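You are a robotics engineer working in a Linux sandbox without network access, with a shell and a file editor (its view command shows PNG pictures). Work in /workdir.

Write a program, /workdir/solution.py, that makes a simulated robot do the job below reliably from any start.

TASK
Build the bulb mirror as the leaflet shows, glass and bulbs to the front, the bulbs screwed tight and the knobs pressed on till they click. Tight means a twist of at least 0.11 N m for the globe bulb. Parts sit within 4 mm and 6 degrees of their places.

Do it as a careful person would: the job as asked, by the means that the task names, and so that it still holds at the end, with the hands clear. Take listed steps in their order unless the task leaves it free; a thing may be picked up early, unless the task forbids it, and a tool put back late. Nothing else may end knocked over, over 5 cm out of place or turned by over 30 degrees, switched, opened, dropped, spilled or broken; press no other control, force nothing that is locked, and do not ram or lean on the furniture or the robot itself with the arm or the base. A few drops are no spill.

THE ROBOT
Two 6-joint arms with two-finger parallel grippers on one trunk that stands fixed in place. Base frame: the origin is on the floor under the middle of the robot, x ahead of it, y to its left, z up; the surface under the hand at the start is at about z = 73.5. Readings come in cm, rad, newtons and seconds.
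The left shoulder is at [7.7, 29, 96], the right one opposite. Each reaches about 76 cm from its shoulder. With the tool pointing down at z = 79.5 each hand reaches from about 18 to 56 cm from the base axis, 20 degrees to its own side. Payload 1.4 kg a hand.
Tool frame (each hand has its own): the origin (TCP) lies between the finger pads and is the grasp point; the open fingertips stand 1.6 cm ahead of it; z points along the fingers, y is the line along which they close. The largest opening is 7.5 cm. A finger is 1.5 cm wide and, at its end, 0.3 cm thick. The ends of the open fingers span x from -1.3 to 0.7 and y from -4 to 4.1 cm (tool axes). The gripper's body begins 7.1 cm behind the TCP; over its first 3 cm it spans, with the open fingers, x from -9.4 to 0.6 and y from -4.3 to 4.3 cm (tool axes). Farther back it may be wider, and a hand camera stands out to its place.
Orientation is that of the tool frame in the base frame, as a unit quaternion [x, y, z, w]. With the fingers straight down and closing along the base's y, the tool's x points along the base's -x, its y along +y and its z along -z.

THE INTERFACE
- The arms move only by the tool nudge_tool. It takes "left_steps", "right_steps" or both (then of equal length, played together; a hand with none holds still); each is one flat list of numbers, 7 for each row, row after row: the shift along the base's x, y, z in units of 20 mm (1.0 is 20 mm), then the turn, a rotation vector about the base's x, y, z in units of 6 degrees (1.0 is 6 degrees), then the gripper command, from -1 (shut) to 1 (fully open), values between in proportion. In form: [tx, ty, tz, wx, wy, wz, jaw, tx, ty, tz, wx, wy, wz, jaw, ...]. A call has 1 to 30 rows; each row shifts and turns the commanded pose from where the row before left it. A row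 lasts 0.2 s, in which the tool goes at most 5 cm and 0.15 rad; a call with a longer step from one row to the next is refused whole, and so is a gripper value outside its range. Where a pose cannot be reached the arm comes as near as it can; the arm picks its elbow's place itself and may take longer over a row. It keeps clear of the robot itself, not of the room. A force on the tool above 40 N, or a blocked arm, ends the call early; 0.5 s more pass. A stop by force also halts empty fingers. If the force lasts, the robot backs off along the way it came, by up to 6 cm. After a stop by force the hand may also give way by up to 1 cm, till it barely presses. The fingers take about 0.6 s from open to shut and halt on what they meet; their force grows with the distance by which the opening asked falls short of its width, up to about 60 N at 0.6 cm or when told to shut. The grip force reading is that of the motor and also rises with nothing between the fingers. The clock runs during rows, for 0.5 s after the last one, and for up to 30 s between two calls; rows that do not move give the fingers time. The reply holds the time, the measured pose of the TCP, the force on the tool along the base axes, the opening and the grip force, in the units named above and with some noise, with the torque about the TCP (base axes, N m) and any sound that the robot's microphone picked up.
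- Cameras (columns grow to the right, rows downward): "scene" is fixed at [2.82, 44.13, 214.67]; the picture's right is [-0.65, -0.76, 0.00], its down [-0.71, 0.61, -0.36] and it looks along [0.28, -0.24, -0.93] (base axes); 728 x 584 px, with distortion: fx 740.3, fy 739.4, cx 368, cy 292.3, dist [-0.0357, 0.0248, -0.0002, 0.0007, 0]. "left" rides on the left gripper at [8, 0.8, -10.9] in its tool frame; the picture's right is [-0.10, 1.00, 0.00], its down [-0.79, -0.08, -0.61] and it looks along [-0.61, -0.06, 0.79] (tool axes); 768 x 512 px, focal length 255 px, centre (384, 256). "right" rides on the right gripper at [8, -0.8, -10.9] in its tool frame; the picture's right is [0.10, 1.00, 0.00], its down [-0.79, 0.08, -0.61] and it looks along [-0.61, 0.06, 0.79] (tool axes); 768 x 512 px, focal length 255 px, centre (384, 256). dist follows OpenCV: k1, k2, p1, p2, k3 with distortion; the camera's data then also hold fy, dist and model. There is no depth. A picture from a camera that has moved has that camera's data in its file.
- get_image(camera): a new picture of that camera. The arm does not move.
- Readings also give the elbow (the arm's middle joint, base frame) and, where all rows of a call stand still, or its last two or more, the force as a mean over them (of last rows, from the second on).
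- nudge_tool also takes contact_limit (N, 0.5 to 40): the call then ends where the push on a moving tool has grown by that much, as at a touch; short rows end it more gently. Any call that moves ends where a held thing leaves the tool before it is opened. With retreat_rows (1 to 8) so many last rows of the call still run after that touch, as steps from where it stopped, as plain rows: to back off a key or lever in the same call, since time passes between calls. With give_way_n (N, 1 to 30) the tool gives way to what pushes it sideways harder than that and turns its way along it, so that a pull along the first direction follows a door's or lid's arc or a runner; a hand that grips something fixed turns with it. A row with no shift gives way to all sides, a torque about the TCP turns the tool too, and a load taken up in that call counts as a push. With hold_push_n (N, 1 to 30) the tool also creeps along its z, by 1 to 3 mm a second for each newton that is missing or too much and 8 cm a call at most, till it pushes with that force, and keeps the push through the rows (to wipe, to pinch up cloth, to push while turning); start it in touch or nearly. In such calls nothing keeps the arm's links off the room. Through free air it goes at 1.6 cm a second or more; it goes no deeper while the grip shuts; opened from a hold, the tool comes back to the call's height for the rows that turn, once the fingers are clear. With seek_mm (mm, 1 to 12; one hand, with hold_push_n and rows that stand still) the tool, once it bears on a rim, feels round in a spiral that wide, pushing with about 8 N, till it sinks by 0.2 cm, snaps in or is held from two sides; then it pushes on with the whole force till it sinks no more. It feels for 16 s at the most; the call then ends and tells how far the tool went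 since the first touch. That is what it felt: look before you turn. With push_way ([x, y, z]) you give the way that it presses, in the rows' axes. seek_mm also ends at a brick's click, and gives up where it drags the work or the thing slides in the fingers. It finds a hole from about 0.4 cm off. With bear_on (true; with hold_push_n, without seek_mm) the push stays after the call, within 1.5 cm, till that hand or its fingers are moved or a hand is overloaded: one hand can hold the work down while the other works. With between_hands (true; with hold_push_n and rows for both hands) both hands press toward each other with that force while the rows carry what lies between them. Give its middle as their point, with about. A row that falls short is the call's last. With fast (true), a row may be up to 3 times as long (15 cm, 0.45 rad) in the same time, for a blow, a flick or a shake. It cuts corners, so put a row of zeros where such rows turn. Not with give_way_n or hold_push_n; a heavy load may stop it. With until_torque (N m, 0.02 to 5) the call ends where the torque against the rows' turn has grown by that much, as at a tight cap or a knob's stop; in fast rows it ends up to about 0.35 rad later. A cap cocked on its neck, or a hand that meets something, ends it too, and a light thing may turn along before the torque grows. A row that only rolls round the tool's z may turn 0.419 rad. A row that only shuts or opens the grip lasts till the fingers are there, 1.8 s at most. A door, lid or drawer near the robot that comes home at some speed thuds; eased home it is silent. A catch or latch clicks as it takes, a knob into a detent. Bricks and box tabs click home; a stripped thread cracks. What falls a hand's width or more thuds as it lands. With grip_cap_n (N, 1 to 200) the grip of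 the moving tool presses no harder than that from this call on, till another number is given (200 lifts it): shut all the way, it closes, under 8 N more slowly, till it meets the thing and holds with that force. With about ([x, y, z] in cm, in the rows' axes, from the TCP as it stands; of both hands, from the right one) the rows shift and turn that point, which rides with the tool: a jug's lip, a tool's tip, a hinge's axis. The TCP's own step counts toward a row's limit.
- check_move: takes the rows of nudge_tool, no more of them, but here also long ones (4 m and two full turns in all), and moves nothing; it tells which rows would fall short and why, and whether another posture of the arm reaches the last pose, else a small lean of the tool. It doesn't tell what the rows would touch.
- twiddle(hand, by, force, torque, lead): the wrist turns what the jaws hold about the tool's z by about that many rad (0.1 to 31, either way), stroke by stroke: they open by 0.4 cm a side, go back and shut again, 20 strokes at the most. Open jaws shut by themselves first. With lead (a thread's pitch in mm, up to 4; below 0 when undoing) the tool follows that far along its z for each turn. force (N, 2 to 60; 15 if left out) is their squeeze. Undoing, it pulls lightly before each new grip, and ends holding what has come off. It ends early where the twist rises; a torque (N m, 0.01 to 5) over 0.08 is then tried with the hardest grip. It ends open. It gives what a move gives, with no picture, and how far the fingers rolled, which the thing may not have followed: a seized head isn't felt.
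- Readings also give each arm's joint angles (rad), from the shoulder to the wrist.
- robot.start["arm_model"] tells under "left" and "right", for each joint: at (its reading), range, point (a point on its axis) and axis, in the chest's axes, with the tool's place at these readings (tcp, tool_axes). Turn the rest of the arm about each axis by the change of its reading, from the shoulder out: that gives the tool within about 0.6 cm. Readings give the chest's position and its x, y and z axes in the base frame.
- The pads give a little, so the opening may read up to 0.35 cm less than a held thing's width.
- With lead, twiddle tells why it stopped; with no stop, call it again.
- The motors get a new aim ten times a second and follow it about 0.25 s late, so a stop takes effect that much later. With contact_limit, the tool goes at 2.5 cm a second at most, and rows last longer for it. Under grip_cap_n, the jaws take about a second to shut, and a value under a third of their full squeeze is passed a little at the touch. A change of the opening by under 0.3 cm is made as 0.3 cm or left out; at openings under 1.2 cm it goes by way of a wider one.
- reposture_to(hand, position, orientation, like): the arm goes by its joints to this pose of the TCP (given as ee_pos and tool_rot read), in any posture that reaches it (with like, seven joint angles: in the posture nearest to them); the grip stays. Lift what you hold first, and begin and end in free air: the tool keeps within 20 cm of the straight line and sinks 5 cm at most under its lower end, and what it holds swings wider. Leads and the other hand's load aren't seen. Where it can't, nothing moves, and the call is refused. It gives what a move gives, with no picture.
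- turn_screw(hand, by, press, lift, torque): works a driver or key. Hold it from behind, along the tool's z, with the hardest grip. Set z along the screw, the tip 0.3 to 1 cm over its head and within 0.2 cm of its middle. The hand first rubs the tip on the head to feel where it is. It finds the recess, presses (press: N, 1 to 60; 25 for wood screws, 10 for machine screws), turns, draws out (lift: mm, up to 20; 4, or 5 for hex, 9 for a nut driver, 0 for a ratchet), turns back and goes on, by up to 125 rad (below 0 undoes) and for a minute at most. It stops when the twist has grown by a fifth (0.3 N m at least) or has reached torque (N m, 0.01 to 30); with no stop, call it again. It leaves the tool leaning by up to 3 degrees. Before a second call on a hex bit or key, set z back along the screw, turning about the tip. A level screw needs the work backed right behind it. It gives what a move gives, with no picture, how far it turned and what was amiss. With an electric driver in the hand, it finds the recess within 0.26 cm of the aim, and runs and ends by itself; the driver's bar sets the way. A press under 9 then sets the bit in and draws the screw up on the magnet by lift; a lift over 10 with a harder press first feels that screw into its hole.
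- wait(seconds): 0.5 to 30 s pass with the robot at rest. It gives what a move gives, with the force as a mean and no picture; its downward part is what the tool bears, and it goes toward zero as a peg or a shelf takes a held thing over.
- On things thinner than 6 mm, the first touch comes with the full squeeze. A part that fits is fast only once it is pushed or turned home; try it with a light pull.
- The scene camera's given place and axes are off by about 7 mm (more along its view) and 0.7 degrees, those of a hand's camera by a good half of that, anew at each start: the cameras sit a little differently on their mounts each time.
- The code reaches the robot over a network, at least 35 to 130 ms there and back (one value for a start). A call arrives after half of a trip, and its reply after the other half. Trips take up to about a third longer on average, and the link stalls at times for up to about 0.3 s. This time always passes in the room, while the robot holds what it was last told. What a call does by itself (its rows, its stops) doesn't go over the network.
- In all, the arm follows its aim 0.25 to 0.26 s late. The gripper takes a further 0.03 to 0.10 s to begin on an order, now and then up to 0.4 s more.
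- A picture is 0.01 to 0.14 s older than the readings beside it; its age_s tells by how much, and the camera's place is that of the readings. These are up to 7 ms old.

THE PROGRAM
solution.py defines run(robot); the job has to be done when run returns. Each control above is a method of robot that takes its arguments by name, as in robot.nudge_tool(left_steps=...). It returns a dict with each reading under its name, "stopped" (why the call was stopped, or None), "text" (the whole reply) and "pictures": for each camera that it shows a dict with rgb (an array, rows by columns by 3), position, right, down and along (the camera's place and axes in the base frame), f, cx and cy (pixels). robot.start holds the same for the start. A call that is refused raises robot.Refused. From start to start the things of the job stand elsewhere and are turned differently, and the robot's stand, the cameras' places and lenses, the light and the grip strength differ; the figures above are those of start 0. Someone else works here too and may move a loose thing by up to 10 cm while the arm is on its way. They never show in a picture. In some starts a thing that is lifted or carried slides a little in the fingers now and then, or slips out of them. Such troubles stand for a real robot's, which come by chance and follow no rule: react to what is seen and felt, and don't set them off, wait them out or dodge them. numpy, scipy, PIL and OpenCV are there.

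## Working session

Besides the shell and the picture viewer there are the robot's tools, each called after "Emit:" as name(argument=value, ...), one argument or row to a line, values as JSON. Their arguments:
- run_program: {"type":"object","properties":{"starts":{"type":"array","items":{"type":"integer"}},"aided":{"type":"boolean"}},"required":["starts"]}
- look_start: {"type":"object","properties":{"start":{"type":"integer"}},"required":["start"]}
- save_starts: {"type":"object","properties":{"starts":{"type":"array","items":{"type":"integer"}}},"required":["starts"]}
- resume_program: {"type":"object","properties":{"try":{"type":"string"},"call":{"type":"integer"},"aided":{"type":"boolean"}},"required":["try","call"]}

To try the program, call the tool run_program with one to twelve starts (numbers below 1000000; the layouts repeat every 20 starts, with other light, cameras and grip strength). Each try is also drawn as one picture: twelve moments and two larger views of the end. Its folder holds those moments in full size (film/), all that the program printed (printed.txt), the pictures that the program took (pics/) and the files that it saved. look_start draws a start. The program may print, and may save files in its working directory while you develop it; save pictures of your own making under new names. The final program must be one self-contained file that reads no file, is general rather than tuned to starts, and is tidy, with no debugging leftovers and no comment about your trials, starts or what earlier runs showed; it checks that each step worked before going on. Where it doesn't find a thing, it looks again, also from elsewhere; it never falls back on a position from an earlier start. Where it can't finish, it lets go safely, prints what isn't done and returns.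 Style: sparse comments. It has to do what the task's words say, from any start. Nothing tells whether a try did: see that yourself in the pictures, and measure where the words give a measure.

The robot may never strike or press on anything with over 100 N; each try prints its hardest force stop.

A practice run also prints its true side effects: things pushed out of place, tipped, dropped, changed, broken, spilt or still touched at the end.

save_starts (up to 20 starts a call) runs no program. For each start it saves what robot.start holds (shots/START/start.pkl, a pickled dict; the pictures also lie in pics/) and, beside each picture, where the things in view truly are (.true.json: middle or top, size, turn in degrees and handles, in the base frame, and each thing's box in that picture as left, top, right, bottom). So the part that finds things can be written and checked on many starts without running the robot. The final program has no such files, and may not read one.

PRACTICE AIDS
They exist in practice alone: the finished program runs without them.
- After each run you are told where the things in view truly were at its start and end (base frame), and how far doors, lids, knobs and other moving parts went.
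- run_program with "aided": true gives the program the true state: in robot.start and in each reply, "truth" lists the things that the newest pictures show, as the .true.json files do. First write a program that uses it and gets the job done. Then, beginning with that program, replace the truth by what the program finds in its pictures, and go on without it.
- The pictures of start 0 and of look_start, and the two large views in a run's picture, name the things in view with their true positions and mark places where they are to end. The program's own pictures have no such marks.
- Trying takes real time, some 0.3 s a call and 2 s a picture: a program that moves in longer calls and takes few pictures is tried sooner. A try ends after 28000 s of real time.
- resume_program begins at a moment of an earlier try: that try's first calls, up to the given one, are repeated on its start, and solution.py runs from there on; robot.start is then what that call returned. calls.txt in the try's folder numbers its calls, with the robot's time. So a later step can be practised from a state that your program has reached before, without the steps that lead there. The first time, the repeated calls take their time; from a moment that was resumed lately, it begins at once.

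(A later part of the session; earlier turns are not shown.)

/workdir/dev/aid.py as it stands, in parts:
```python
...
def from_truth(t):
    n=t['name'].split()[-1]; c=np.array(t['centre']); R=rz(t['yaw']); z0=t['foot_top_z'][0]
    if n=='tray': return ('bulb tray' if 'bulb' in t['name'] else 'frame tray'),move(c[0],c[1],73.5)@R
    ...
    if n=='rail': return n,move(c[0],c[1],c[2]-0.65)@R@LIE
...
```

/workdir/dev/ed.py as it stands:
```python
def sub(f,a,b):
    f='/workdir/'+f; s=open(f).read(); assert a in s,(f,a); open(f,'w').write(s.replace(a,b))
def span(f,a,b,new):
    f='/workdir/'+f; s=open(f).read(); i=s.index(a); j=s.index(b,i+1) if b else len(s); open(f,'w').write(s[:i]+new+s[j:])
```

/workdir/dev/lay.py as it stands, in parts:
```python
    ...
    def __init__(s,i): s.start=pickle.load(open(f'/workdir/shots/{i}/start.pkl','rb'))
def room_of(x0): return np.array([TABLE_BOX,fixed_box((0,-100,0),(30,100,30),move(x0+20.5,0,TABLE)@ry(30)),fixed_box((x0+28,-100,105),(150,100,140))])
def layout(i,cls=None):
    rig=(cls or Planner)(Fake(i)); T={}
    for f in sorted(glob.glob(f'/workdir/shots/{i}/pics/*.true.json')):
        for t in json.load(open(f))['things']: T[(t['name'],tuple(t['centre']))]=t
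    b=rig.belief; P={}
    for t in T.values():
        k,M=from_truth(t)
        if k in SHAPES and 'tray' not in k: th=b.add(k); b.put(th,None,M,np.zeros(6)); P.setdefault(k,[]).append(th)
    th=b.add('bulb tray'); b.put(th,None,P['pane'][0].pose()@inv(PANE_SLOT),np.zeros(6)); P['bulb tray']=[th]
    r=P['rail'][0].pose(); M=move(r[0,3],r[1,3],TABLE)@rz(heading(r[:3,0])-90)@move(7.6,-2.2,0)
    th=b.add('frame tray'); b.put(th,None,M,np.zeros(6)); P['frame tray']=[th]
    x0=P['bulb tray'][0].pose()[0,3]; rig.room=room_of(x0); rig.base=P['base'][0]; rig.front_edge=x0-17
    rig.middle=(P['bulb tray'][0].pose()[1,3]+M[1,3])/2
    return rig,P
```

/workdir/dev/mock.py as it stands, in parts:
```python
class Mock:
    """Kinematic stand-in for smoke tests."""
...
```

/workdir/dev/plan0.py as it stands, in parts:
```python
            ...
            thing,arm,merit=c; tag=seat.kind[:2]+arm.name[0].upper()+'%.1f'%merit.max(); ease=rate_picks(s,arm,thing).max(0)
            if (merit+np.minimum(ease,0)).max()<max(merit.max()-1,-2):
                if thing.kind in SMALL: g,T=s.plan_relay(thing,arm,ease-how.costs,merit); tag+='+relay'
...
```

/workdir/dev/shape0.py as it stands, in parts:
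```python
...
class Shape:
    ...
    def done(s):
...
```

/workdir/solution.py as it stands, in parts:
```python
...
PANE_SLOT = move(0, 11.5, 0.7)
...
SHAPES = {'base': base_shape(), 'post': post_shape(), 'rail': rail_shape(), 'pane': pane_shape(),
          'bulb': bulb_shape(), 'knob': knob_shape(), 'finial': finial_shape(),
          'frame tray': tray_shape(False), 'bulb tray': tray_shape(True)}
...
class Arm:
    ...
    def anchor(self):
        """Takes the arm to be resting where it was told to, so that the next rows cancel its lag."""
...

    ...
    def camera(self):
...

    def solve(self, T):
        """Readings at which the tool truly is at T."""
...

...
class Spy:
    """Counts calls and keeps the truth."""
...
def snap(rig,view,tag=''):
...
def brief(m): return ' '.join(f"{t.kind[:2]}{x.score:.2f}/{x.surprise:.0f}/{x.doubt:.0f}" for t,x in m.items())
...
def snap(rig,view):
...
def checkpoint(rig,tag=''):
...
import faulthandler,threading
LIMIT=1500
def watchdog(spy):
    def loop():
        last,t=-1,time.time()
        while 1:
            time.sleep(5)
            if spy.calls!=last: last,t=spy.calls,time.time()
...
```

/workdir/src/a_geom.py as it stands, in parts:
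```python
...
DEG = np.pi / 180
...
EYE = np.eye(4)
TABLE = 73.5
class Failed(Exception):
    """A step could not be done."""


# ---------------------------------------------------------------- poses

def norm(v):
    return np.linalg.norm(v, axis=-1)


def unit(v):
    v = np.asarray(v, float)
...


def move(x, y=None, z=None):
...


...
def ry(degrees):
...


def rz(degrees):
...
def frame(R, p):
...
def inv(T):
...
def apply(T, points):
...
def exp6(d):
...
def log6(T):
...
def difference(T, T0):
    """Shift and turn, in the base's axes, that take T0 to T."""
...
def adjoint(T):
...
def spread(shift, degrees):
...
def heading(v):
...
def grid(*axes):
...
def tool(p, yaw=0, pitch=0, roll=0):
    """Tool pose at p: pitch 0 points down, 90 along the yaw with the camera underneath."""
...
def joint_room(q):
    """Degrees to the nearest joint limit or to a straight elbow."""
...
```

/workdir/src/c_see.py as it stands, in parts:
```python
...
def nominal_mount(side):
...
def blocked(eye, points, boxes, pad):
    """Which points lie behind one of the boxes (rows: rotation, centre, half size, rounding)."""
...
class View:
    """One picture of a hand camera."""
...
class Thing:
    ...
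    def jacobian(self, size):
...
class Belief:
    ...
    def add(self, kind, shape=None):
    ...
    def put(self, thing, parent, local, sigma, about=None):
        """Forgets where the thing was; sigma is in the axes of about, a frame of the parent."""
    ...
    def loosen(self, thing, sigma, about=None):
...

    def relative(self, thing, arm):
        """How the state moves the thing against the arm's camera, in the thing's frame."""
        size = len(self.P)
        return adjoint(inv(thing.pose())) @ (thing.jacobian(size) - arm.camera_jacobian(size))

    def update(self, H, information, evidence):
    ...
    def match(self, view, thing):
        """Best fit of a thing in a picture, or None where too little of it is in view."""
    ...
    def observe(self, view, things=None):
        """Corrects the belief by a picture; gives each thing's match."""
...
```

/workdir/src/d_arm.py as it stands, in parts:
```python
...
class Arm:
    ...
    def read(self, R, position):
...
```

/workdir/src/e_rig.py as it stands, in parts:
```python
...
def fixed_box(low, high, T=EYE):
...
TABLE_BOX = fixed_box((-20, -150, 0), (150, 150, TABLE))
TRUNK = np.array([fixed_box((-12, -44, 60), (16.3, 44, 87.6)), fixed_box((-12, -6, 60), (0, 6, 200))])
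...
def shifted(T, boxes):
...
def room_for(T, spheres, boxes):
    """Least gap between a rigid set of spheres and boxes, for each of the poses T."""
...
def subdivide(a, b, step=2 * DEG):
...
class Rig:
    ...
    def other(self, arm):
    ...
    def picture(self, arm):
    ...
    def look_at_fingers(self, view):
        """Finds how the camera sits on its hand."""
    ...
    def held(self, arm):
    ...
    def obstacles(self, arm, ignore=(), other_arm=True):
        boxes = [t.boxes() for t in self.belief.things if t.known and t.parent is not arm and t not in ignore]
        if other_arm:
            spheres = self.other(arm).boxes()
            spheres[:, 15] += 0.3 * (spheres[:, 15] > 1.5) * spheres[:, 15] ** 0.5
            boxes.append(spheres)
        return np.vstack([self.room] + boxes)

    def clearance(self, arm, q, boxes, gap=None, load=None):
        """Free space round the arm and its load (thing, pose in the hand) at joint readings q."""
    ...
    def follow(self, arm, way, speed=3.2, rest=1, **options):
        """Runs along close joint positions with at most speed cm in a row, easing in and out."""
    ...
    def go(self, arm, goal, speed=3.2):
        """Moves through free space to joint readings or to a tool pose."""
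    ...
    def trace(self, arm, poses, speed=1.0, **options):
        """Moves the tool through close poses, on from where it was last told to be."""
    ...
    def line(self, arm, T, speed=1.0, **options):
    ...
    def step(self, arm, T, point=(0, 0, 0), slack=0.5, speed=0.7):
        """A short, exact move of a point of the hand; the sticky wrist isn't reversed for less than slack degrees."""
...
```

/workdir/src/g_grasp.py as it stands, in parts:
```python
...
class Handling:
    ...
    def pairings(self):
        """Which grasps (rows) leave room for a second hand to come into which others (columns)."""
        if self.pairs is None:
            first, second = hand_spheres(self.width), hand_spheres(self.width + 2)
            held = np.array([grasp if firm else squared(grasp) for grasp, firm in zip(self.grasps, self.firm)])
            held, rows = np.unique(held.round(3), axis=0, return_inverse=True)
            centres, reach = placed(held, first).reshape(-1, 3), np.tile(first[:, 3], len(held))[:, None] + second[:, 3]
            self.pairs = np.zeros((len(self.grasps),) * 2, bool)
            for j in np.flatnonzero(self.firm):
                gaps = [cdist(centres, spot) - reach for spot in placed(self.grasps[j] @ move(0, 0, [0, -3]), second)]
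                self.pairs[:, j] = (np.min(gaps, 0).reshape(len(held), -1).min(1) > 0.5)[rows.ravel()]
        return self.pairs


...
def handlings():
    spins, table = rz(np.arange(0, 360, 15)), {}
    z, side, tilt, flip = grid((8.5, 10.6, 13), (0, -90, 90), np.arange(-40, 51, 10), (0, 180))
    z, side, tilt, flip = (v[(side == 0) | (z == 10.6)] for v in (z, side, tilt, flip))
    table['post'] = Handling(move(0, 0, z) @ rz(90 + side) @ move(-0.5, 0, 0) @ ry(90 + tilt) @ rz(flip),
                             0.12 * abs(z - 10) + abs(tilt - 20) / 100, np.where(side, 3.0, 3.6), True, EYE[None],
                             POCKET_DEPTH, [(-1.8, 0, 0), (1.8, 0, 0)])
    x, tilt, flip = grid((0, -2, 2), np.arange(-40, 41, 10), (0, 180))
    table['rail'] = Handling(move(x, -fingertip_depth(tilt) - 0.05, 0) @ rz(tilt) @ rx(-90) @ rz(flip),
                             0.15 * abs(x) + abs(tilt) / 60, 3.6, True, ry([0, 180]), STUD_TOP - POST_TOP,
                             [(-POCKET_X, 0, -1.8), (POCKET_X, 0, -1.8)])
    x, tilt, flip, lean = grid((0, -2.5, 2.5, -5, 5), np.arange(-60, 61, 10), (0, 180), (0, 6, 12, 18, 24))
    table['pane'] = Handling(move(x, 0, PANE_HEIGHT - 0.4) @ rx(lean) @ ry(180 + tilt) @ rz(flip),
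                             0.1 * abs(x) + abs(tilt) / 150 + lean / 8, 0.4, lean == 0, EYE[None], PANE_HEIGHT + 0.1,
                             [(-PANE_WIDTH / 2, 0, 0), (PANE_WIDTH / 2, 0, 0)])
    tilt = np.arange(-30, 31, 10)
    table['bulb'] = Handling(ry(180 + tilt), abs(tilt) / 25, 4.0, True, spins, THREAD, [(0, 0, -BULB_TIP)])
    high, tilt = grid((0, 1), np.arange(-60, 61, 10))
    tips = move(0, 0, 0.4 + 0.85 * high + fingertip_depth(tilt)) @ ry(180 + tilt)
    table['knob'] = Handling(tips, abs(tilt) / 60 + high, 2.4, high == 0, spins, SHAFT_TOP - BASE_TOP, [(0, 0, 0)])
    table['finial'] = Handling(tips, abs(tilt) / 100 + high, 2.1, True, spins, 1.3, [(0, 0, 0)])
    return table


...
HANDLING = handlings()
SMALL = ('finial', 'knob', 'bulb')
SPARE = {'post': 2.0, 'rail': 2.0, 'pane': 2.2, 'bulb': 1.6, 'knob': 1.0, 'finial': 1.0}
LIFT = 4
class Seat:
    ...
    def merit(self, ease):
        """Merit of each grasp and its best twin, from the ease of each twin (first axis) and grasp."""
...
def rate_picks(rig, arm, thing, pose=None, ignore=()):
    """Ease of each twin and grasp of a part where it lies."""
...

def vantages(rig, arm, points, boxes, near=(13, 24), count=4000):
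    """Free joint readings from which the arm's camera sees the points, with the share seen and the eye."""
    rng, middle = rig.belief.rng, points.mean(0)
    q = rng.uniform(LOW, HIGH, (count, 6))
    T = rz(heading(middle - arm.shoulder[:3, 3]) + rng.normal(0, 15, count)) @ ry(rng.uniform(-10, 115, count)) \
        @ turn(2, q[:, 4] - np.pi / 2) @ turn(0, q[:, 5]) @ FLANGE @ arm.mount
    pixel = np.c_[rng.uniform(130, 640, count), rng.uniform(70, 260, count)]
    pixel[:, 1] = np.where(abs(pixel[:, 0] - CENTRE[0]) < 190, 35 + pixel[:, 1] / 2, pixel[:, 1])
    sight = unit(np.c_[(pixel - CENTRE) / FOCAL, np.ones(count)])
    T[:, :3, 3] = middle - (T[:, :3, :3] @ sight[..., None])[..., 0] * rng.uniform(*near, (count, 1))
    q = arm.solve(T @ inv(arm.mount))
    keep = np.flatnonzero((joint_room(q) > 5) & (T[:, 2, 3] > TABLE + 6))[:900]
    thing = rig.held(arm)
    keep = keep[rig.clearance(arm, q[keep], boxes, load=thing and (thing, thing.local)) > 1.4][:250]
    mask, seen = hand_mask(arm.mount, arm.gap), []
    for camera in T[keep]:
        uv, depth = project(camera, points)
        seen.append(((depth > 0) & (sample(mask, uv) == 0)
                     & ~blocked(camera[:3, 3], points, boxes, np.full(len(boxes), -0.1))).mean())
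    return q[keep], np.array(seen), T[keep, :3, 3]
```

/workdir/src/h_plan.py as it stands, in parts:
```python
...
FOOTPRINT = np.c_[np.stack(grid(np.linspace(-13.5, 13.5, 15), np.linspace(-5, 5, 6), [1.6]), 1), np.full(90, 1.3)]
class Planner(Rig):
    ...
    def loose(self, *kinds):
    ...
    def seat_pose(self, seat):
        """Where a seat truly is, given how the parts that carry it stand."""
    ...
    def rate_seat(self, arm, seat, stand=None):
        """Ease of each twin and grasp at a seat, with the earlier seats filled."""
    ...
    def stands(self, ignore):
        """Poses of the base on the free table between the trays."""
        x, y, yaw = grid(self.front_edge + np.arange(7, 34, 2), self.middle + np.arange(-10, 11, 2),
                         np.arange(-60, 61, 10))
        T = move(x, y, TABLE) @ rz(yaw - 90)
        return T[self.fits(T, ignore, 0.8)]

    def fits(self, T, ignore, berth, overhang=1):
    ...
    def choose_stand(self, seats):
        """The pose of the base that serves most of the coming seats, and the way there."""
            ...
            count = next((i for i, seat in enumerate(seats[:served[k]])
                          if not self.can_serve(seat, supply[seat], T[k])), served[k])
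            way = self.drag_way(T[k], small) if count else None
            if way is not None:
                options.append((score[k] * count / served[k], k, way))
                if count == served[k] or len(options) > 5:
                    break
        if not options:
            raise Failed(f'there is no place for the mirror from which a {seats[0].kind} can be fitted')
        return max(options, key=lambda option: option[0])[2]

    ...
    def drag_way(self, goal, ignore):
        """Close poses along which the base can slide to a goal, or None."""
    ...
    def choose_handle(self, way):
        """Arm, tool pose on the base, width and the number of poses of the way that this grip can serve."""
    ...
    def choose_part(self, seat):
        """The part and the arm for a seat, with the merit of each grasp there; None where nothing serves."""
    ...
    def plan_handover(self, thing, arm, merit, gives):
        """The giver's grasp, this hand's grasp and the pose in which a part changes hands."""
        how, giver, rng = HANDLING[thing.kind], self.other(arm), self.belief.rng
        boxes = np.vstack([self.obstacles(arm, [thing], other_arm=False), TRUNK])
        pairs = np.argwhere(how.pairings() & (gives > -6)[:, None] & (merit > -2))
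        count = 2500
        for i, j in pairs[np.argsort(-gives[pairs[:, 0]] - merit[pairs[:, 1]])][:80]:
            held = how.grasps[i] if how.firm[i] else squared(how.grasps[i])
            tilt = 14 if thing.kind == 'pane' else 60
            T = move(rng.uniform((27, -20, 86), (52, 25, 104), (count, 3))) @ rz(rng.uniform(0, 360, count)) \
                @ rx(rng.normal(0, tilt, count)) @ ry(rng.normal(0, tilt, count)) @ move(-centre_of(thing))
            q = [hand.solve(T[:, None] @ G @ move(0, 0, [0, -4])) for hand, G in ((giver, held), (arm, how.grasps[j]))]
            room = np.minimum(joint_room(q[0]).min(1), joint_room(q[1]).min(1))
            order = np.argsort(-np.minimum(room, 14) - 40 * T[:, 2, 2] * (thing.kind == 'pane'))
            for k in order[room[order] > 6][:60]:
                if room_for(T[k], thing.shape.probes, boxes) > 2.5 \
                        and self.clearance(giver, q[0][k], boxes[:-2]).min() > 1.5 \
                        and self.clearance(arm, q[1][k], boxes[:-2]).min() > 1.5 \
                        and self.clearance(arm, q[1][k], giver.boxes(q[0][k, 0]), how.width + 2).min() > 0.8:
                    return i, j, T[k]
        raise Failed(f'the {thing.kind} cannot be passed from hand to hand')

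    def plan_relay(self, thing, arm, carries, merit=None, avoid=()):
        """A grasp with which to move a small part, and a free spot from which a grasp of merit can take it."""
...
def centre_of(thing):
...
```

```bash
cd /workdir; python - <<'E'
exec(open('/workdir/dev/ed.py').read())
sub('src/g_grasp.py',"grid((0, -2.5, 2.5, -5, 5), np.arange(-60, 61, 10)","grid(np.arange(-7.5, 8, 2.5), np.arange(-60, 61, 10)")
sub('src/g_grasp.py',".min(1) > 0.5)[rows.ravel()]",".min(1) > 0)[rows.ravel()]")
sub('src/h_plan.py',"giver.boxes(q[0][k, 0]), how.width + 2).min() > 0.8","giver.boxes(q[0][k, 0]), how.width + 2).min() > 0.4")
sub('src/e_rig.py',"""        boxes = [t.boxes() for t in self.belief.things if t.known and t.parent is not arm and t not in ignore]
        if other_arm:""","""        ignore = [*ignore, arm and self.held(arm)]
        boxes = [t.boxes() for t in self.belief.things if t.known and t not in ignore]
        if other_arm:""")
sub('src/h_plan.py',"""        return T[self.fits(T, ignore, 0.8)]
""","""        parts = [t.boxes() for t in self.loose('post', 'rail')] + [TRUNK]
        return T[self.fits(T, ignore, 0.8) & (room_for(T, FOOTPRINT, np.vstack(parts)) > 2.8)]
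""")
sub('dev/plan0.py',"<max(merit.max()-1,-2):","<(-2 if thing.kind=='rail' else max(merit.max()-1,-2)):")
E
export OMP_NUM_THREADS=1 OPENBLAS_NUM_THREADS=1; (timeout 400 python dev/plan0.py 0 1 2 3 4 5 6 7 8 9 &  timeout 400 python dev/plan0.py 10 11 12 13 14 15 16 17 18 19; wait) | sort -n
```

```text
0 9s STAND(44,16|50) dl43/48 dl6/6 poR1.6+hand(0.8,1.2) poR1.7+hand(0.8,1.2) paL1.3+hand(0.4,1.3) raL0.9 fiL1.4 fiL1.6 knL1.0 knL1.0 buR0.6 buR0.5 buR1.1 buR1.6 buR1.9 buR1.9
1 7s STAND(43,11|20) dl36/36 poL1.7 poL1.7 paL1.2+hand(0.3,1.2) raL1.2 fiL1.4 fiL1.6 knL1.0 knL1.0+relay STAND(45,13|10) dl5/5 buL0.3 buR0.8 buR1.3 buL1.5 buR1.9 buR1.9
2 5s STAND(44,10|30) dl20/20 poL1.7 poL1.7 paL1.3+hand(1.1,1.3) raL1.3 fiL1.4 fiL1.6 knL1.0 knR1.0 buR0.3 buR0.7 buR1.0 buR1.3 buR1.9 buR1.9
3 7s STAND(40,3|30) dl24/24 poL1.7 poL1.7 paL1.3+hand(1.0,0.9) raL1.3 fiR1.5 fiL1.6 knL1.0 knL1.0+relay STAND(46,7|10) FAIL no hand can move the base
4 7s STAND(42,8|20) dl42/42 poL1.7 poL1.7 paL1.3+hand(0.3,1.3) raL1.1 fiL1.4 fiL1.6 knL1.0 knL1.0+relay STAND(46,8|10) dr7/7 buR0.8 buR0.7 buR1.3 buR1.3 buR1.9 buR1.9
5 6s STAND(36,-1|0) dl4/4 poL1.7 poL1.7 paL0.7+hand(1.6,0.7) raL1.3 fiR1.6 fiL1.6 knL0.8 knR0.8+relay STAND(46,-1|0) dl16/16 buR0.9 buR0.6 buR1.5 buR1.1 buR1.9 buR1.9
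6 2s STAND(52,-4|60) dr31/51 dl21/21 poR1.7+hand(0.8,1.6) poR1.7+hand(0.8,1.7) FAIL there is no place for the mirror from which a pane can be fitted
7 3s STAND(45,12|30) dl40/46 dl7/7 poR1.7+hand(0.8,1.4) poR1.7+hand(0.8,1.1) paL1.3+hand(3.3,1.3) raL1.1 fiL1.4 fiL1.6 knL1.0 knL1.0 buR0.4 buR0.7 buR1.1 buR1.5 buR1.9 buR1.9
8 3s STAND(44,2|30) dl13/13 poR1.7+hand(0.8,1.4) poR1.7+hand(0.8,1.4) paL1.0+hand(4.0,1.0) raL1.3 fiR1.4 fiL1.6 knL1.0 knR1.0 buR0.3 buR0.5 buR1.0 buR1.1 buR1.7 buR1.5
9 4s STAND(39,11|30) dl13/13 poR1.7+hand(0.8,1.4) poR1.6+hand(0.6,0.8) paL1.3+hand(1.1,1.3) raL0.7 fiL1.5 fiL1.6 knL1.0 knL1.0 STAND(51,15|30) FAIL no hand can move the base
10 11s STAND(39,2|10) dr46/46 poL1.7 poL1.7 paL1.1+hand(1.4,1.1) raL1.3 fiR1.6 fiL1.6 knL1.0 knL1.0+relay STAND(47,2|0) dr13/13 buR0.8 buR0.8 buR1.6 buR1.2 buR1.9 buR1.9
11 7s STAND(41,8|20) dl57/57 poL1.7 poL1.7 paL1.3+hand(0.3,1.3) raL1.0 fiL1.4 fiL1.6 knL1.0 knL1.0+relay STAND(45,8|10) dr7/7 buL0.6 buL0.8 buR1.3 buR1.2 buR1.9 buR1.9
12 6s STAND(44,10|30) dl46/54 dl9/9 poL1.7 poL1.7 paL1.3+hand(1.1,1.3) raL1.4 fiL1.4 fiL1.6 knL1.0 knL1.0+relay buR0.3 buR0.7 buR1.0 buR1.2 buR1.9 buR1.9
13 8s STAND(40,3|10) dl42/42 poL1.7 poL1.7 paL0.9+hand(2.4,0.9) raL1.4 fiR1.5 fiL1.6 knL1.0 knR1.0+relay STAND(52,-1|0) dr19/19 buR1.1 buR0.8 buR1.9 buR1.3 buR1.9 buR1.9
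14 7s STAND(35,-1|0) dl6/6 poL1.7 poL1.7 paL0.9+hand(1.6,0.9) raL1.3 fiR1.6 fiL1.6 knL0.8 knR0.8+relay STAND(45,-1|0) dl16/16 buR0.9 buR0.4 buR1.5 buR1.1 buR1.9 buR1.9
15 4s STAND(43,5|20) dl45/45 poL1.7 poL1.7 paL1.0+hand(3.2,1.0) raL1.4 fiL1.3 fiL1.6 knL1.0 knR1.0 STAND(53,5|20) FAIL no hand can move the base
16 7s STAND(37,4|10) dl12/12 poL1.7 poL1.6 paL1.3+hand(1.6,1.3) raL1.1 fiL1.4 fiL1.6 knL0.8 knR1.0+relay STAND(45,6|0) dl13/13 buR0.6 buR0.7 buR1.5 buR1.2 buR1.9 buR1.9
17 7s STAND(35,-0|0) dl26/26 poL1.7 poL1.7 paR0.9 raL1.2 fiR1.6 fiL1.6 knL0.8 knR0.8+relay STAND(43,6|0) dl13/13 buR0.4 buR0.7 buR1.5 buR1.2 buR1.9 buR1.9
18 2s STAND(56,17|-20) dl4/4 poR1.7+hand(0.8,1.6) FAIL there is no place for the mirror from which a post can be fitted
19 8s STAND(43,11|20) dl20/20 poL1.7 poL1.7 paL1.0+hand(0.3,1.0) raL1.2 fiL1.4 fiL1.6 knL1.0+relay knL1.0+relay STAND(45,9|0) dl9/9 buR0.4 buR0.8 buR1.2 buL1.5 buR1.9 buR1.9
```

```bash
cd /workdir; python - <<'E'
exec(open('/workdir/dev/ed.py').read())
sub('src/c_see.py','''    def relative(self''','''    def respin(self, thing, twin):
        """Swaps a thing's pose for one that looks the same."""
        A = adjoint(inv(twin))
        thing.local = thing.local @ twin
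        self.P[thing.slot] = A @ self.P[thing.slot]
        self.P[:, thing.slot] = self.P[:, thing.slot] @ A.T

    def doubt(self, thing, other, point):
        """Covariance of a point of a thing against another thing or a hand."""
        H = thing.jacobian(len(self.P)) - other.jacobian(len(self.P))
        H = H[:3] + np.cross(H[3:].T, point).T
        return H @ self.P @ H.T

    def relative(self''')
sub('src/g_grasp.py',"def vantages(rig, arm, points, boxes, near=(13, 24), count=4000):","def vantages(rig, arm, points, boxes, blinds, near, count=4000):")
sub('src/g_grasp.py',"blocked(camera[:3, 3], points, boxes, np.full(len(boxes), -0.1))","blocked(camera[:3, 3], points, blinds, np.full(len(blinds), -0.1))")
open('/workdir/src/i_hands.py','w').write('''

# ---------------------------------------------------------------- looking, picking and moving things

class Lost(Failed):
    """A thing is not where it was believed to be."""

    def __init__(self, thing):
        super().__init__(f'the {thing.kind} is not where it was')
        self.thing = thing


GRIP = {'post': 55, 'rail': 55, 'pane': 55, 'bulb': 20, 'knob': 55, 'finial': 25}


def centred(local, thing):
    """A part's pose in the hand once the pads have squared it up."""
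    axes = local[:3, :3]
    k = abs(axes[1]).argmax()
    if thing.kind not in SMALL:
        twist = np.cross(axes[:, k] * np.sign(axes[1, k]), Y)
    else:
        twist = np.zeros(3) if thing.kind == 'bulb' else np.cross(axes[:, 2], unit(axes[:, 2] * (1, 0, 1)))
    local = exp6(np.r_[0, 0, 0, twist]) @ local
    return move(-Y * apply(local, centre_of(thing))[1]) @ local


def around(T, radius, heights):
    angle, z = grid(np.arange(8) * np.pi / 4, heights)
    return apply(T, np.c_[radius * np.cos(angle), radius * np.sin(angle), z])


class Hands(Planner):
    """Skills of the two hands."""

    def note(self, *words):
        pass

    def sighted(self, view, thing, sigmas=(), about=None):
        """Whether a thing shows in a picture, if need be after allowing that it has shifted."""
        found = view.matches.get(thing)
        for sigma in sigmas:
            if found is None or found.good:
                break
            before = self.belief.P[thing.slot, thing.slot].copy()
            self.belief.loosen(thing, sigma, about)
            found = self.belief.match(view, thing)
            if found and found.good and found.score > 0.5:
                self.belief.update(*found.measurement)
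                found = self.belief.observe(view, [thing]).get(thing)
            else:
                self.belief.P[thing.slot, thing.slot] = before
                found = found and view.matches[thing]
        return bool(found and found.good)

    def spot(self, arm, thing):
        """Looks at a thing that lies on the table or is held."""
        if isinstance(thing.parent, Arm):
            return self.sighted(self.look(arm), thing, [spread((k, 0.02, k), (1, 8 * k, 1)) for k in (0.25, 0.7)], EYE)
        return self.sighted(self.look(arm), thing, [spread((k, k, 0.03), (0.2, 0.2, 5 * k)) for k in (0.4, 1.2)])

    def sweep_boxes(self, arm, sweep):
        load = self.held(arm)
        return np.vstack([arm.boxes(q) for q in sweep] + [load.boxes(arm.pose(q) @ load.local) for q in sweep if load])

    def watch(self, arm, points, sweep=(), near=(13, 24), rate=None):
        """Brings the arm's camera to bear on points, clear of the other arm's coming poses (joint readings)."""
        blinds = self.obstacles(arm)
        boxes = np.vstack([blinds, self.sweep_boxes(self.other(arm), sweep)]) if len(sweep) else blinds
        q, seen, eye = vantages(self, arm, points, boxes, blinds, near)
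        if not len(q) or seen.max() == 0:
            return False
        sight = eye - points.mean(0)
        score = 3 * seen / seen.max() - norm(sight) / 12 - abs(q - arm.q).max(1) / 4 + (rate(unit(sight)) if rate else 0)
        for k in np.argsort(-score)[:3]:
            try:
                self.go(arm, q[k])
                return True
            except Blocked:
                continue
        return False

    def park(self, arm):
        self.go(arm, tool((27, 42 * arm.side, 104), 20 * arm.side, 15))

    def make_way(self, arm, sweep):
        """Takes an idle arm out of the space that the other one is about to use."""
        if self.clearance(arm, arm.q, self.sweep_boxes(self.other(arm), sweep))[0] < 2.5 and not self.held(arm):
            self.park(arm)

    def travel(self, arm, T):
        """Moves a hand through free space, with the idle one out of its way."""
        if not joint_room(arm.solve(T)) > 1.5:
            raise Blocked(f'a place lies out of the {arm.name} arm\\'s reach')
        self.make_way(self.other(arm), subdivide(arm.q, arm.solve(T), 15 * DEG)[1:])
        try:
            self.go(arm, T)
        except Blocked:
            if self.held(self.other(arm)):
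                raise
            self.park(self.other(arm))
            self.go(arm, T)

    def close_in(self, arm, thing, grasp, opening):
        """Brings the open fingers round a thing, looking on the way."""
        self.grip(arm, opening)
        self.travel(arm, thing.pose() @ grasp @ move(0, 0, -4))
        for back in (4, 2.4):
            expected = thing.pose() @ grasp
            if not self.spot(arm, thing) and back == 4:
                raise Lost(thing)
            if norm(difference(thing.pose() @ grasp, expected)[:3]) > 0.6:
                self.step(arm, thing.pose() @ grasp @ move(0, 0, -back))
            self.step(arm, thing.pose() @ grasp @ move(0, 0, -2.4 * (back == 4)))
        if norm(difference(thing.pose() @ grasp, arm.pose())[:3]) > 0.15:
            self.step(arm, thing.pose() @ grasp)

    def seize(self, arm, thing, index):
        how = HANDLING[thing.kind]
        width, leaning = how.widths[index], thing.kind == 'pane' and not how.firm[index]
        self.close_in(arm, thing, how.grasps[index], width + SPARE[thing.kind])
        self.note('grasp', arm, thing, thing.pose() @ how.grasps[index])
        self.grip(arm, 0, grip_cap_n=12 if leaning else GRIP[thing.kind])
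        if not max(width - 0.5, 0.08) < arm.gap < width + 0.35 + leaning:
            self.let_go(arm, width)
            raise Lost(thing)
        local = centred(inv(arm.pose()) @ thing.pose(), thing)
        self.belief.put(thing, arm, local, spread((0.12, 0.04, 0.12), (0.6, 2, 0.6)), EYE)

    def pick(self, arm, thing, index):
        self.belief.respin(thing, HANDLING[thing.kind].twins[rate_picks(self, arm, thing)[:, index].argmax()])
        self.seize(arm, thing, index)
        arm.anchor()
        self.line(arm, move(Z * LIFT) @ arm.pose(), 0.8)
        self.grip(arm, 0, grip_cap_n=GRIP[thing.kind])
        self.check_hold(arm, thing)

    def check_hold(self, arm, thing, look=True):
        """Makes sure that the thing is still between the fingers, and sees how it sits there."""
        if arm.gap < max(HANDLING[thing.kind].widths.min() - 0.7, 0.08):
            self.belief.put(thing, None, thing.pose(), spread(3, 30))
            raise Lost(thing)
        return look and self.spot(arm, thing)

    def let_go(self, arm, width, back=3.5):
        self.grip(arm, width + 0.9)
        arm.anchor()
        self.line(arm, arm.pose() @ move(0, 0, -back), 1.0)

    def hand_over(self, arm, thing, merit):
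        """The other hand fetches a part and passes it to this one; gives this hand's grasp."""
        how, giver = HANDLING[thing.kind], self.other(arm)
        i, j, meeting = self.plan_handover(thing, arm, merit, rate_picks(self, giver, thing).max(0) - how.costs)
        self.pick(giver, thing, i)
        self.travel(giver, meeting @ inv(thing.local))
        self.check_hold(giver, thing)
        self.seize(arm, thing, j)
        self.let_go(giver, how.widths[i], 4)
        self.check_hold(arm, thing)
        return j

    def put_down(self, arm, thing, pose):
        """Lowers a part until it stands, and lets go."""
        self.travel(arm, move(Z * 2.5) @ pose @ inv(thing.local))
        self.check_hold(arm, thing)
        self.step(arm, move(Z * 0.9) @ pose @ inv(thing.local))
        self.press(arm, thing, lambda: pose, 2.5)
        self.belief.put(thing, None, move(*thing.pose()[:2, 3], pose[2, 3]) @ frame(pose[:3, :3], np.zeros(3)),
                        spread((0.4, 0.4, 0.05), (0.3, 0.3, 2)))
        self.let_go(arm, arm.gap + 0.2)

    def relay(self, arm, thing, merit=None, avoid=()):
        carries = rate_picks(self, arm, thing).max(0) - HANDLING[thing.kind].costs
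        index, pose = self.plan_relay(thing, arm, carries, merit, avoid)
        self.pick(arm, thing, index)
        self.put_down(arm, thing, pose)

    def fetch(self, arm, thing, merit):
        """Gets a part into a grasp of merit; gives that grasp's index."""
        for _ in range(3):
            ease = rate_picks(self, arm, thing).max(0)
            score = merit + np.where(ease > 0, ease / 2, -20)
            if score.max() > (-2 if thing.kind == 'rail' else max(merit.max() - 0.5, -2)):
                break
            if thing.kind not in SMALL:
                try:
                    return self.hand_over(arm, thing, merit)
                except NoPlan:
                    break
            self.relay(arm, thing, merit)
        if score.max() < -2:
            raise NoPlan(f'the {thing.kind} cannot be gripped as it has to be')
        self.pick(arm, thing, score.argmax())
        return score.argmax()

    def view_base(self, arm):
        self.watch(arm, apply(self.base.pose(), FOOTPRINT[::7, :3] + Z * 1.5), near=(22, 32), rate=lambda u: u[:, 2])
        if not self.spot(arm, self.base):
            raise Lost(self.base)

    def drag(self, way):
        """Slides the base along the table, as far along the way as one grip allows."""
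        arm, handle, width, count = self.choose_handle(way)
        self.note('drag', arm.name, count, len(way))
        self.make_way(self.other(arm), arm.solve(way[:count:4] @ handle))
        self.close_in(arm, self.base, handle, width + 1.2)
        self.grip(arm, 0, grip_cap_n=55)
        if abs(arm.gap - width + 0.1) > 0.4:
            self.let_go(arm, width + 0.3)
            raise Lost(self.base)
        hold = inv(self.base.pose()) @ arm.pose()
        arm.anchor()
        self.trace(arm, way[1:count] @ hold, 1.2)
        T = arm.pose() @ inv(hold)
        self.belief.put(self.base, None, move(*T[:2, 3], TABLE) @ rz(heading(T[:3, 0])), spread((0, 0, 0.05), 0.2))
        self.belief.loosen(self.base, spread((0.5, 0.5, 0), (0, 0, 4)), move(arm.pose()[:3, 3]))
        self.let_go(arm, width + 0.3, 4)
        if not self.spot(arm, self.base):
            self.view_base(arm)
        return count == len(way)

    # ------------------------------------------------------------ fitting

    def miss(self, thing, goal):
        """How far a held part's leading points lie beside their way home, and how far above home."""
        keys = HANDLING[thing.kind].keys
        offsets = apply(inv(goal) @ thing.pose(), keys) - keys
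        return norm(offsets[:, :2]).max(), offsets[:, 2].mean()

    def carry_to(self, arm, thing, T, **options):
        tip = apply(thing.local, HANDLING[thing.kind].keys.mean(0))
        self.step(arm, T @ inv(thing.local), tip, 0.25 if thing.kind in ('pane', 'rail') else 0.6, **options)

    def press(self, arm, thing, goal, light, hard=None):
        """Feeds a part home until it resists with light newtons, or with hard ones once it is nearly there."""
        stroke, axis = HANDLING[thing.kind].stroke, goal()[:3, 2]
        rest, lead, heard = arm.force @ axis, np.zeros(6), False
        for _ in range(40):
            height = self.miss(thing, goal())[1]
            stride = 0.4 if height > stroke - 0.9 else np.clip(height - 0.5, 0.4, 2.5)
            self.carry_to(arm, thing, goal() @ move(0, 0, height - stride))
            lead += arm.goal - arm.q
            push, height = arm.force @ axis - rest, self.miss(thing, goal())[1]
            heard |= 'click' in self.reply['text']
            self.note('press', arm, thing, goal(), push)
            if heard or self.reply['stopped'] or height < -1.2 \\
                    or push > (hard if hard and height < stroke - 0.35 else light):
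                break
        if not self.reply['stopped']:
            self.follow(arm, subdivide(arm.goal, arm.goal - 0.8 * lead)[1:], 1.0)
        return heard

    def line_up(self, arm, seat, thing):
        """Holds a part just clear of its seat and squares it up in the pictures of both hands."""
        how, viewer = seat.how, self.other(arm)
        host = seat.hosts[0].thing if seat.hosts else self.base

        def at(height):
            return self.seat_pose(seat) @ move(0, 0, how.stroke + height)

        self.travel(arm, at(2.0) @ inv(thing.local))
        self.belief.loosen(thing, spread((0.06, 0.01, 0.06), (0.2, 1, 0.2)), EYE)
        self.check_hold(arm, thing)
        self.carry_to(arm, thing, at(1.2))
        sweep = arm.solve(at(np.linspace(-how.stroke, 2, 4)) @ inv(thing.local))
        sweep = [*sweep, arm.solve(at(-how.stroke) @ inv(thing.local) @ move(0, 0, -4))]
        keys = how.keys if thing.kind in ('pane', 'rail') else how.keys.mean(0)[None]
        for key in keys[np.argsort(norm(apply(at(0), keys) - viewer.shoulder[:3, 3]))[::-1]]:
            R = at(0)[:3, :3]
            weak = R[:, :2] @ np.linalg.eigh((R.T @ self.belief.doubt(thing, host, apply(at(0), key)) @ R)[:2, :2])[1][:, 1]
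            slope = 0.5 if thing.kind in ('post', 'pane', 'bulb') else 0.15
            if self.watch(viewer, around(at(0) @ move(key), 2.2, (0.2, 1.6)), sweep,
                          rate=lambda u: -2 * abs(u @ R[:, 2] - slope) - 1.5 * abs(u @ weak)):
                self.spot(viewer, thing)
            else:
                self.make_way(viewer, sweep)
            self.note('seen', arm, thing, self.seat_pose(seat))
        self.carry_to(arm, thing, at(0.7))
        self.look(arm)
        self.spot(viewer, thing)
        for _ in range(4):
            self.carry_to(arm, thing, at(0.3))
            self.note('near', arm, thing, self.seat_pose(seat))
            if self.miss(thing, self.seat_pose(seat))[0] < 0.1:
                break

    def fit(self, arm, seat, thing):
        """Slides a held part into its seat and lets go."""
        how, viewer = seat.how, self.other(arm)
        for attempt in range(5):
            self.line_up(arm, seat, thing)
            self.note('lined up')
            clicked = self.press(arm, thing, lambda: self.seat_pose(seat), 4, 30 if thing.kind == 'knob' else 7)
            self.belief.loosen(thing, spread((0.15, 0.02, 0.15), (0.6, 2, 0.6)), EYE)
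            self.spot(viewer, thing)
            self.note('pressed', arm, thing, self.seat_pose(seat))
            if self.miss(thing, self.seat_pose(seat))[1] < 0.4:
                break
            arm.anchor()
            self.line(arm, self.seat_pose(seat) @ move(0, 0, how.stroke + 2) @ inv(thing.local), 0.8)
        else:
            raise Failed(f'the {thing.kind} does not go in')
        width = arm.gap + 0.1
        self.belief.put(thing, self.base, inv(self.base.pose()) @ self.seat_pose(seat),
                        spread((0.04, 0.04, 0.2), (0.6, 0.6, 0.5)))
        seat.thing, seat.done = thing, True
        self.let_go(arm, width)
        self.look(arm)
        self.look(viewer)
        self.note('left', arm, thing, self.base.pose() @ seat.local)
''')
sub('src/a_geom.py','''    """A step could not be done."""
''','''    """A step could not be done."""


class Blocked(Failed):
    """An arm cannot get somewhere."""


class NoPlan(Failed):
    """No grasp or place serves."""
''')
sub('src/e_rig.py',"raise Failed(","raise Blocked(")
sub('src/h_plan.py',"raise Failed(","raise NoPlan(")
open('/workdir/dev/common.py','w').write('''
def room_of(x0): return np.array([TABLE_BOX,fixed_box((0,-100,0),(30,100,30),move(x0+20.5,0,TABLE)@ry(30)),fixed_box((x0+28,-100,105),(150,100,140))])
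def which(start):
    p=np.array(start['left_ee_pos']+start['right_ee_pos']) if isinstance(start['left_ee_pos'],list) else np.r_[start['left_ee_pos'],start['right_ee_pos']]
    S=[pickle.load(open(f'/workdir/shots/{i}/start.pkl','rb')) for i in range(20)]
    return int(np.argmin([norm(np.r_[s['left_ee_pos'],s['right_ee_pos']]-p) for s in S]))
class Dev(Hands):
    def look(s,arm,things=None):
        v=super().look(arm,things); snap(s,v)
        print('  look',s.robot.calls,arm.name[0],brief(v.matches))
        return v
    def note(s,tag,*w):
        if tag=='lined up': return checkpoint(s,tag)
        if len(w)<3 or not isinstance(w[1],Thing): return print(tag,*w)
        arm,thing,goal=w[:3]
        if tag=='grasp': d=log6(inv(goal)@arm.pose()); return print(tag,thing.kind,s.robot.calls,d[:3],d[3:]/DEG)
        d=log6(inv(goal)@thing.pose()); key=HANDLING[thing.kind].keys[0]; R=goal[:3,:3]
        sd=np.sqrt(np.diag(R.T@s.belief.doubt(thing,s.base,apply(thing.pose(),key))@R))
        print(tag,s.robot.calls,'d',d[:3],(d[3:]/DEG).round(1),'sd',(sd*10).round(1),'F',arm.force@R,'gap',arm.gap,*['%.1f'%v for v in w[3:]])
    def seed(s,i):
        T={}; b=s.belief
        for f in sorted(__import__('glob').glob(f'/workdir/shots/{i%20}/pics/*.true.json')):
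            for t in __import__('json').load(open(f))['things']: T[(t['name'],tuple(t['centre']))]=t
        for t in T.values():
            k,M=from_truth(t)
            if k in SHAPES and 'tray' not in k: b.put(b.add(k),None,M,spread((.3,.3,.05),(.3,.3,1)))
        b.put(b.add('bulb tray'),None,s.loose('pane')[0].pose()@inv(PANE_SLOT),spread((.3,.3,.03),(.1,.1,1)))
        r=s.loose('rail')[0].pose(); b.put(b.add('frame tray'),None,move(r[0,3],r[1,3],TABLE)@rz(heading(r[:3,0])-90)@move(7.6,-2.2,0),spread((.7,.7,.03),(.1,.1,1)))
        x0=s.loose('bulb tray')[0].pose()[0,3]; s.room=room_of(x0); s.front_edge=x0-17
        base=s.base=s.loose('base')[0]; s.middle=np.mean([t.pose()[1,3] for t in s.loose('bulb tray','frame tray')])
        for a in b.arms: s.look_at_fingers(View(a,s.robot.start['pictures'][a.name]['rgb']))
        for a in b.arms: s.park(a)
        for a in b.arms:
            tray=s.loose('frame tray' if a.side>0 else 'bulb tray')[0]; c=base.pose()[:3,3]
            for k in range(3):
                p=c+(tray.pose()[:3,3]-c)*(0.2,0.8,0.45)[k]+Z*4
                s.watch(a,p+np.array([(5,5,0),(5,-5,0),(-5,5,0),(-5,-5,0)]),near=(24,32),rate=lambda u:u[:,2]+b.rng.normal(size=len(u))*.4)
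                v=s.look(a)
                if k==0: s.look_at_fingers(v)
            s.park(a)
    def relocate(s,k):
        way=s.choose_stand(s.seats[k:]); goal=way[-1]; print('STAND',goal[:2,3],heading(goal[:3,1]))
        for _ in range(5):
            d=difference(goal,s.base.pose())
            if norm(d[:2])<1.2 and abs(d[5])<4*DEG: break
            s.drag(s.drag_way(goal,s.loose(*SMALL))); print('base',s.base.pose()[:2,3],heading(s.base.pose()[:3,1]))
        checkpoint(s,'stand')
    def do(s,k):
        seat=s.seats[k]; c=s.choose_part(seat) if k else None
        if c is None: s.relocate(k); c=s.choose_part(seat)
        thing,arm,merit=c; print('SEAT',k,seat.kind,arm.name,merit.max().round(1))
        j=s.fetch(arm,thing,merit); tw=seat.merit(s.rate_seat(arm,seat))[1][j]
        s.belief.respin(thing,inv(seat.how.twins[tw])); checkpoint(s,'fetched')
        s.fit(arm,seat,thing); checkpoint(s,'seat %d'%k)
def guarded(f):
    def run(robot):
        try: f(robot)
        except Exception:
            import traceback; print(traceback.format_exc()[-900:])
    return run
''')
open('/workdir/dev/x6.py','w').write('''LIMIT=1500
@guarded
def run(robot):
    s=Dev(Spy(robot)); s.seed(which(robot.start)); checkpoint(s,'seeded')
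    for k in range(8): s.do(k)
''')
E
sed -i '1i import os\nos.environ["OMP_NUM_THREADS"]=os.environ["OPENBLAS_NUM_THREADS"]="1"' dev/aid.py
cat >> dev/mock.py <<'E'
    def get_image(s,camera):
        sd=1 if camera=='left' else -1; C=s.T[camera]@nominal_mount(sd)
        return {'pictures':{camera:dict(rgb=np.zeros((512,768,3),np.uint8),position=C[:3,3],right=C[:3,0],down=C[:3,1],along=C[:3,2])}}
def blind(D):
    D.sighted=lambda s,*a: True
    D.look=lambda s,arm,things=None: s.picture(arm)
    D.look_at_fingers=lambda s,v: True
    grip=D.grip
    def g(s,arm,gap,**k):
        was=arm.gap; grip(s,arm,gap,**k)
        if gap==0:
            h=s.held(arm); t=h or min((t for t in s.belief.things if t.known and 'tray' not in t.kind and t.kind!='base' and t.parent is not s.base),key=lambda t:norm(t.pose()@np.r_[centre_of(t)*(1.9 if t.kind=='pane' else 1),1]-arm.pose()[:,3]))
            w=was if h else was-(1.2 if sys._getframe(1).f_code.co_name=='drag' else SPARE[t.kind]); grip(s,arm,w)
    D.grip=g
    def press(s,arm,thing,goal,light,hard=None):
        s.line(arm,goal()@inv(thing.local)); return True
    D.press=press
E
cat > dev/smoke.sh <<'E'
#!/bin/bash
mkdir -p /tmp/m$1; cd /tmp/m$1; OMP_NUM_THREADS=1 timeout ${2:-250} python -c "
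exec(open('/workdir/solution.py').read()); exec(open('/workdir/dev/mock.py').read()); blind(Dev); m=Mock($1); t=time.time(); run(m); print('sim',m.t,'real',time.time()-t)" 2>&1 | grep -v "^near\|^seen\|^press\|^left\|^grasp\|^checkpoint"
E
chmod +x dev/smoke.sh; dev/mk.sh x6; (dev/smoke.sh 2 > /tmp/o2 & dev/smoke.sh 9 >/tmp/o9; wait); cat /tmp/o2 /tmp/o9
```

```text
STAND [44.3  10.05] 30.00000000000001
drag left 20 20
base [44.04 10.55] 29.06914752875881
SEAT 0 post left 1.7
SEAT 1 post left 1.7
SEAT 2 pane left 1.3
SEAT 3 rail left 1.2
SEAT 4 finial left 1.4
Traceback (most recent call last):
  File "<string>", line 1906, in run
  File "<string>", line 1914, in run
  File "<string>", line 1903, in do
  File "<string>", line 1756, in fit
Failed: the finial does not go in

sim 342.89999999999213 real 32.675215005874634
STAND [38.6  11.03] 30.00000000000001
drag left 13 13
base [38.91 11.11] 31.000533102411502
SEAT 0 post right 1.7
SEAT 1 post right 1.7
SEAT 2 pane left 1.3
SEAT 3 rail left 0.8
SEAT 4 finial left 1.5
SEAT 5 finial left 1.6
SEAT 6 knob left 1.0
SEAT 7 knob left 1.0
sim 421.8999999999888 real 34.44459271430969
```

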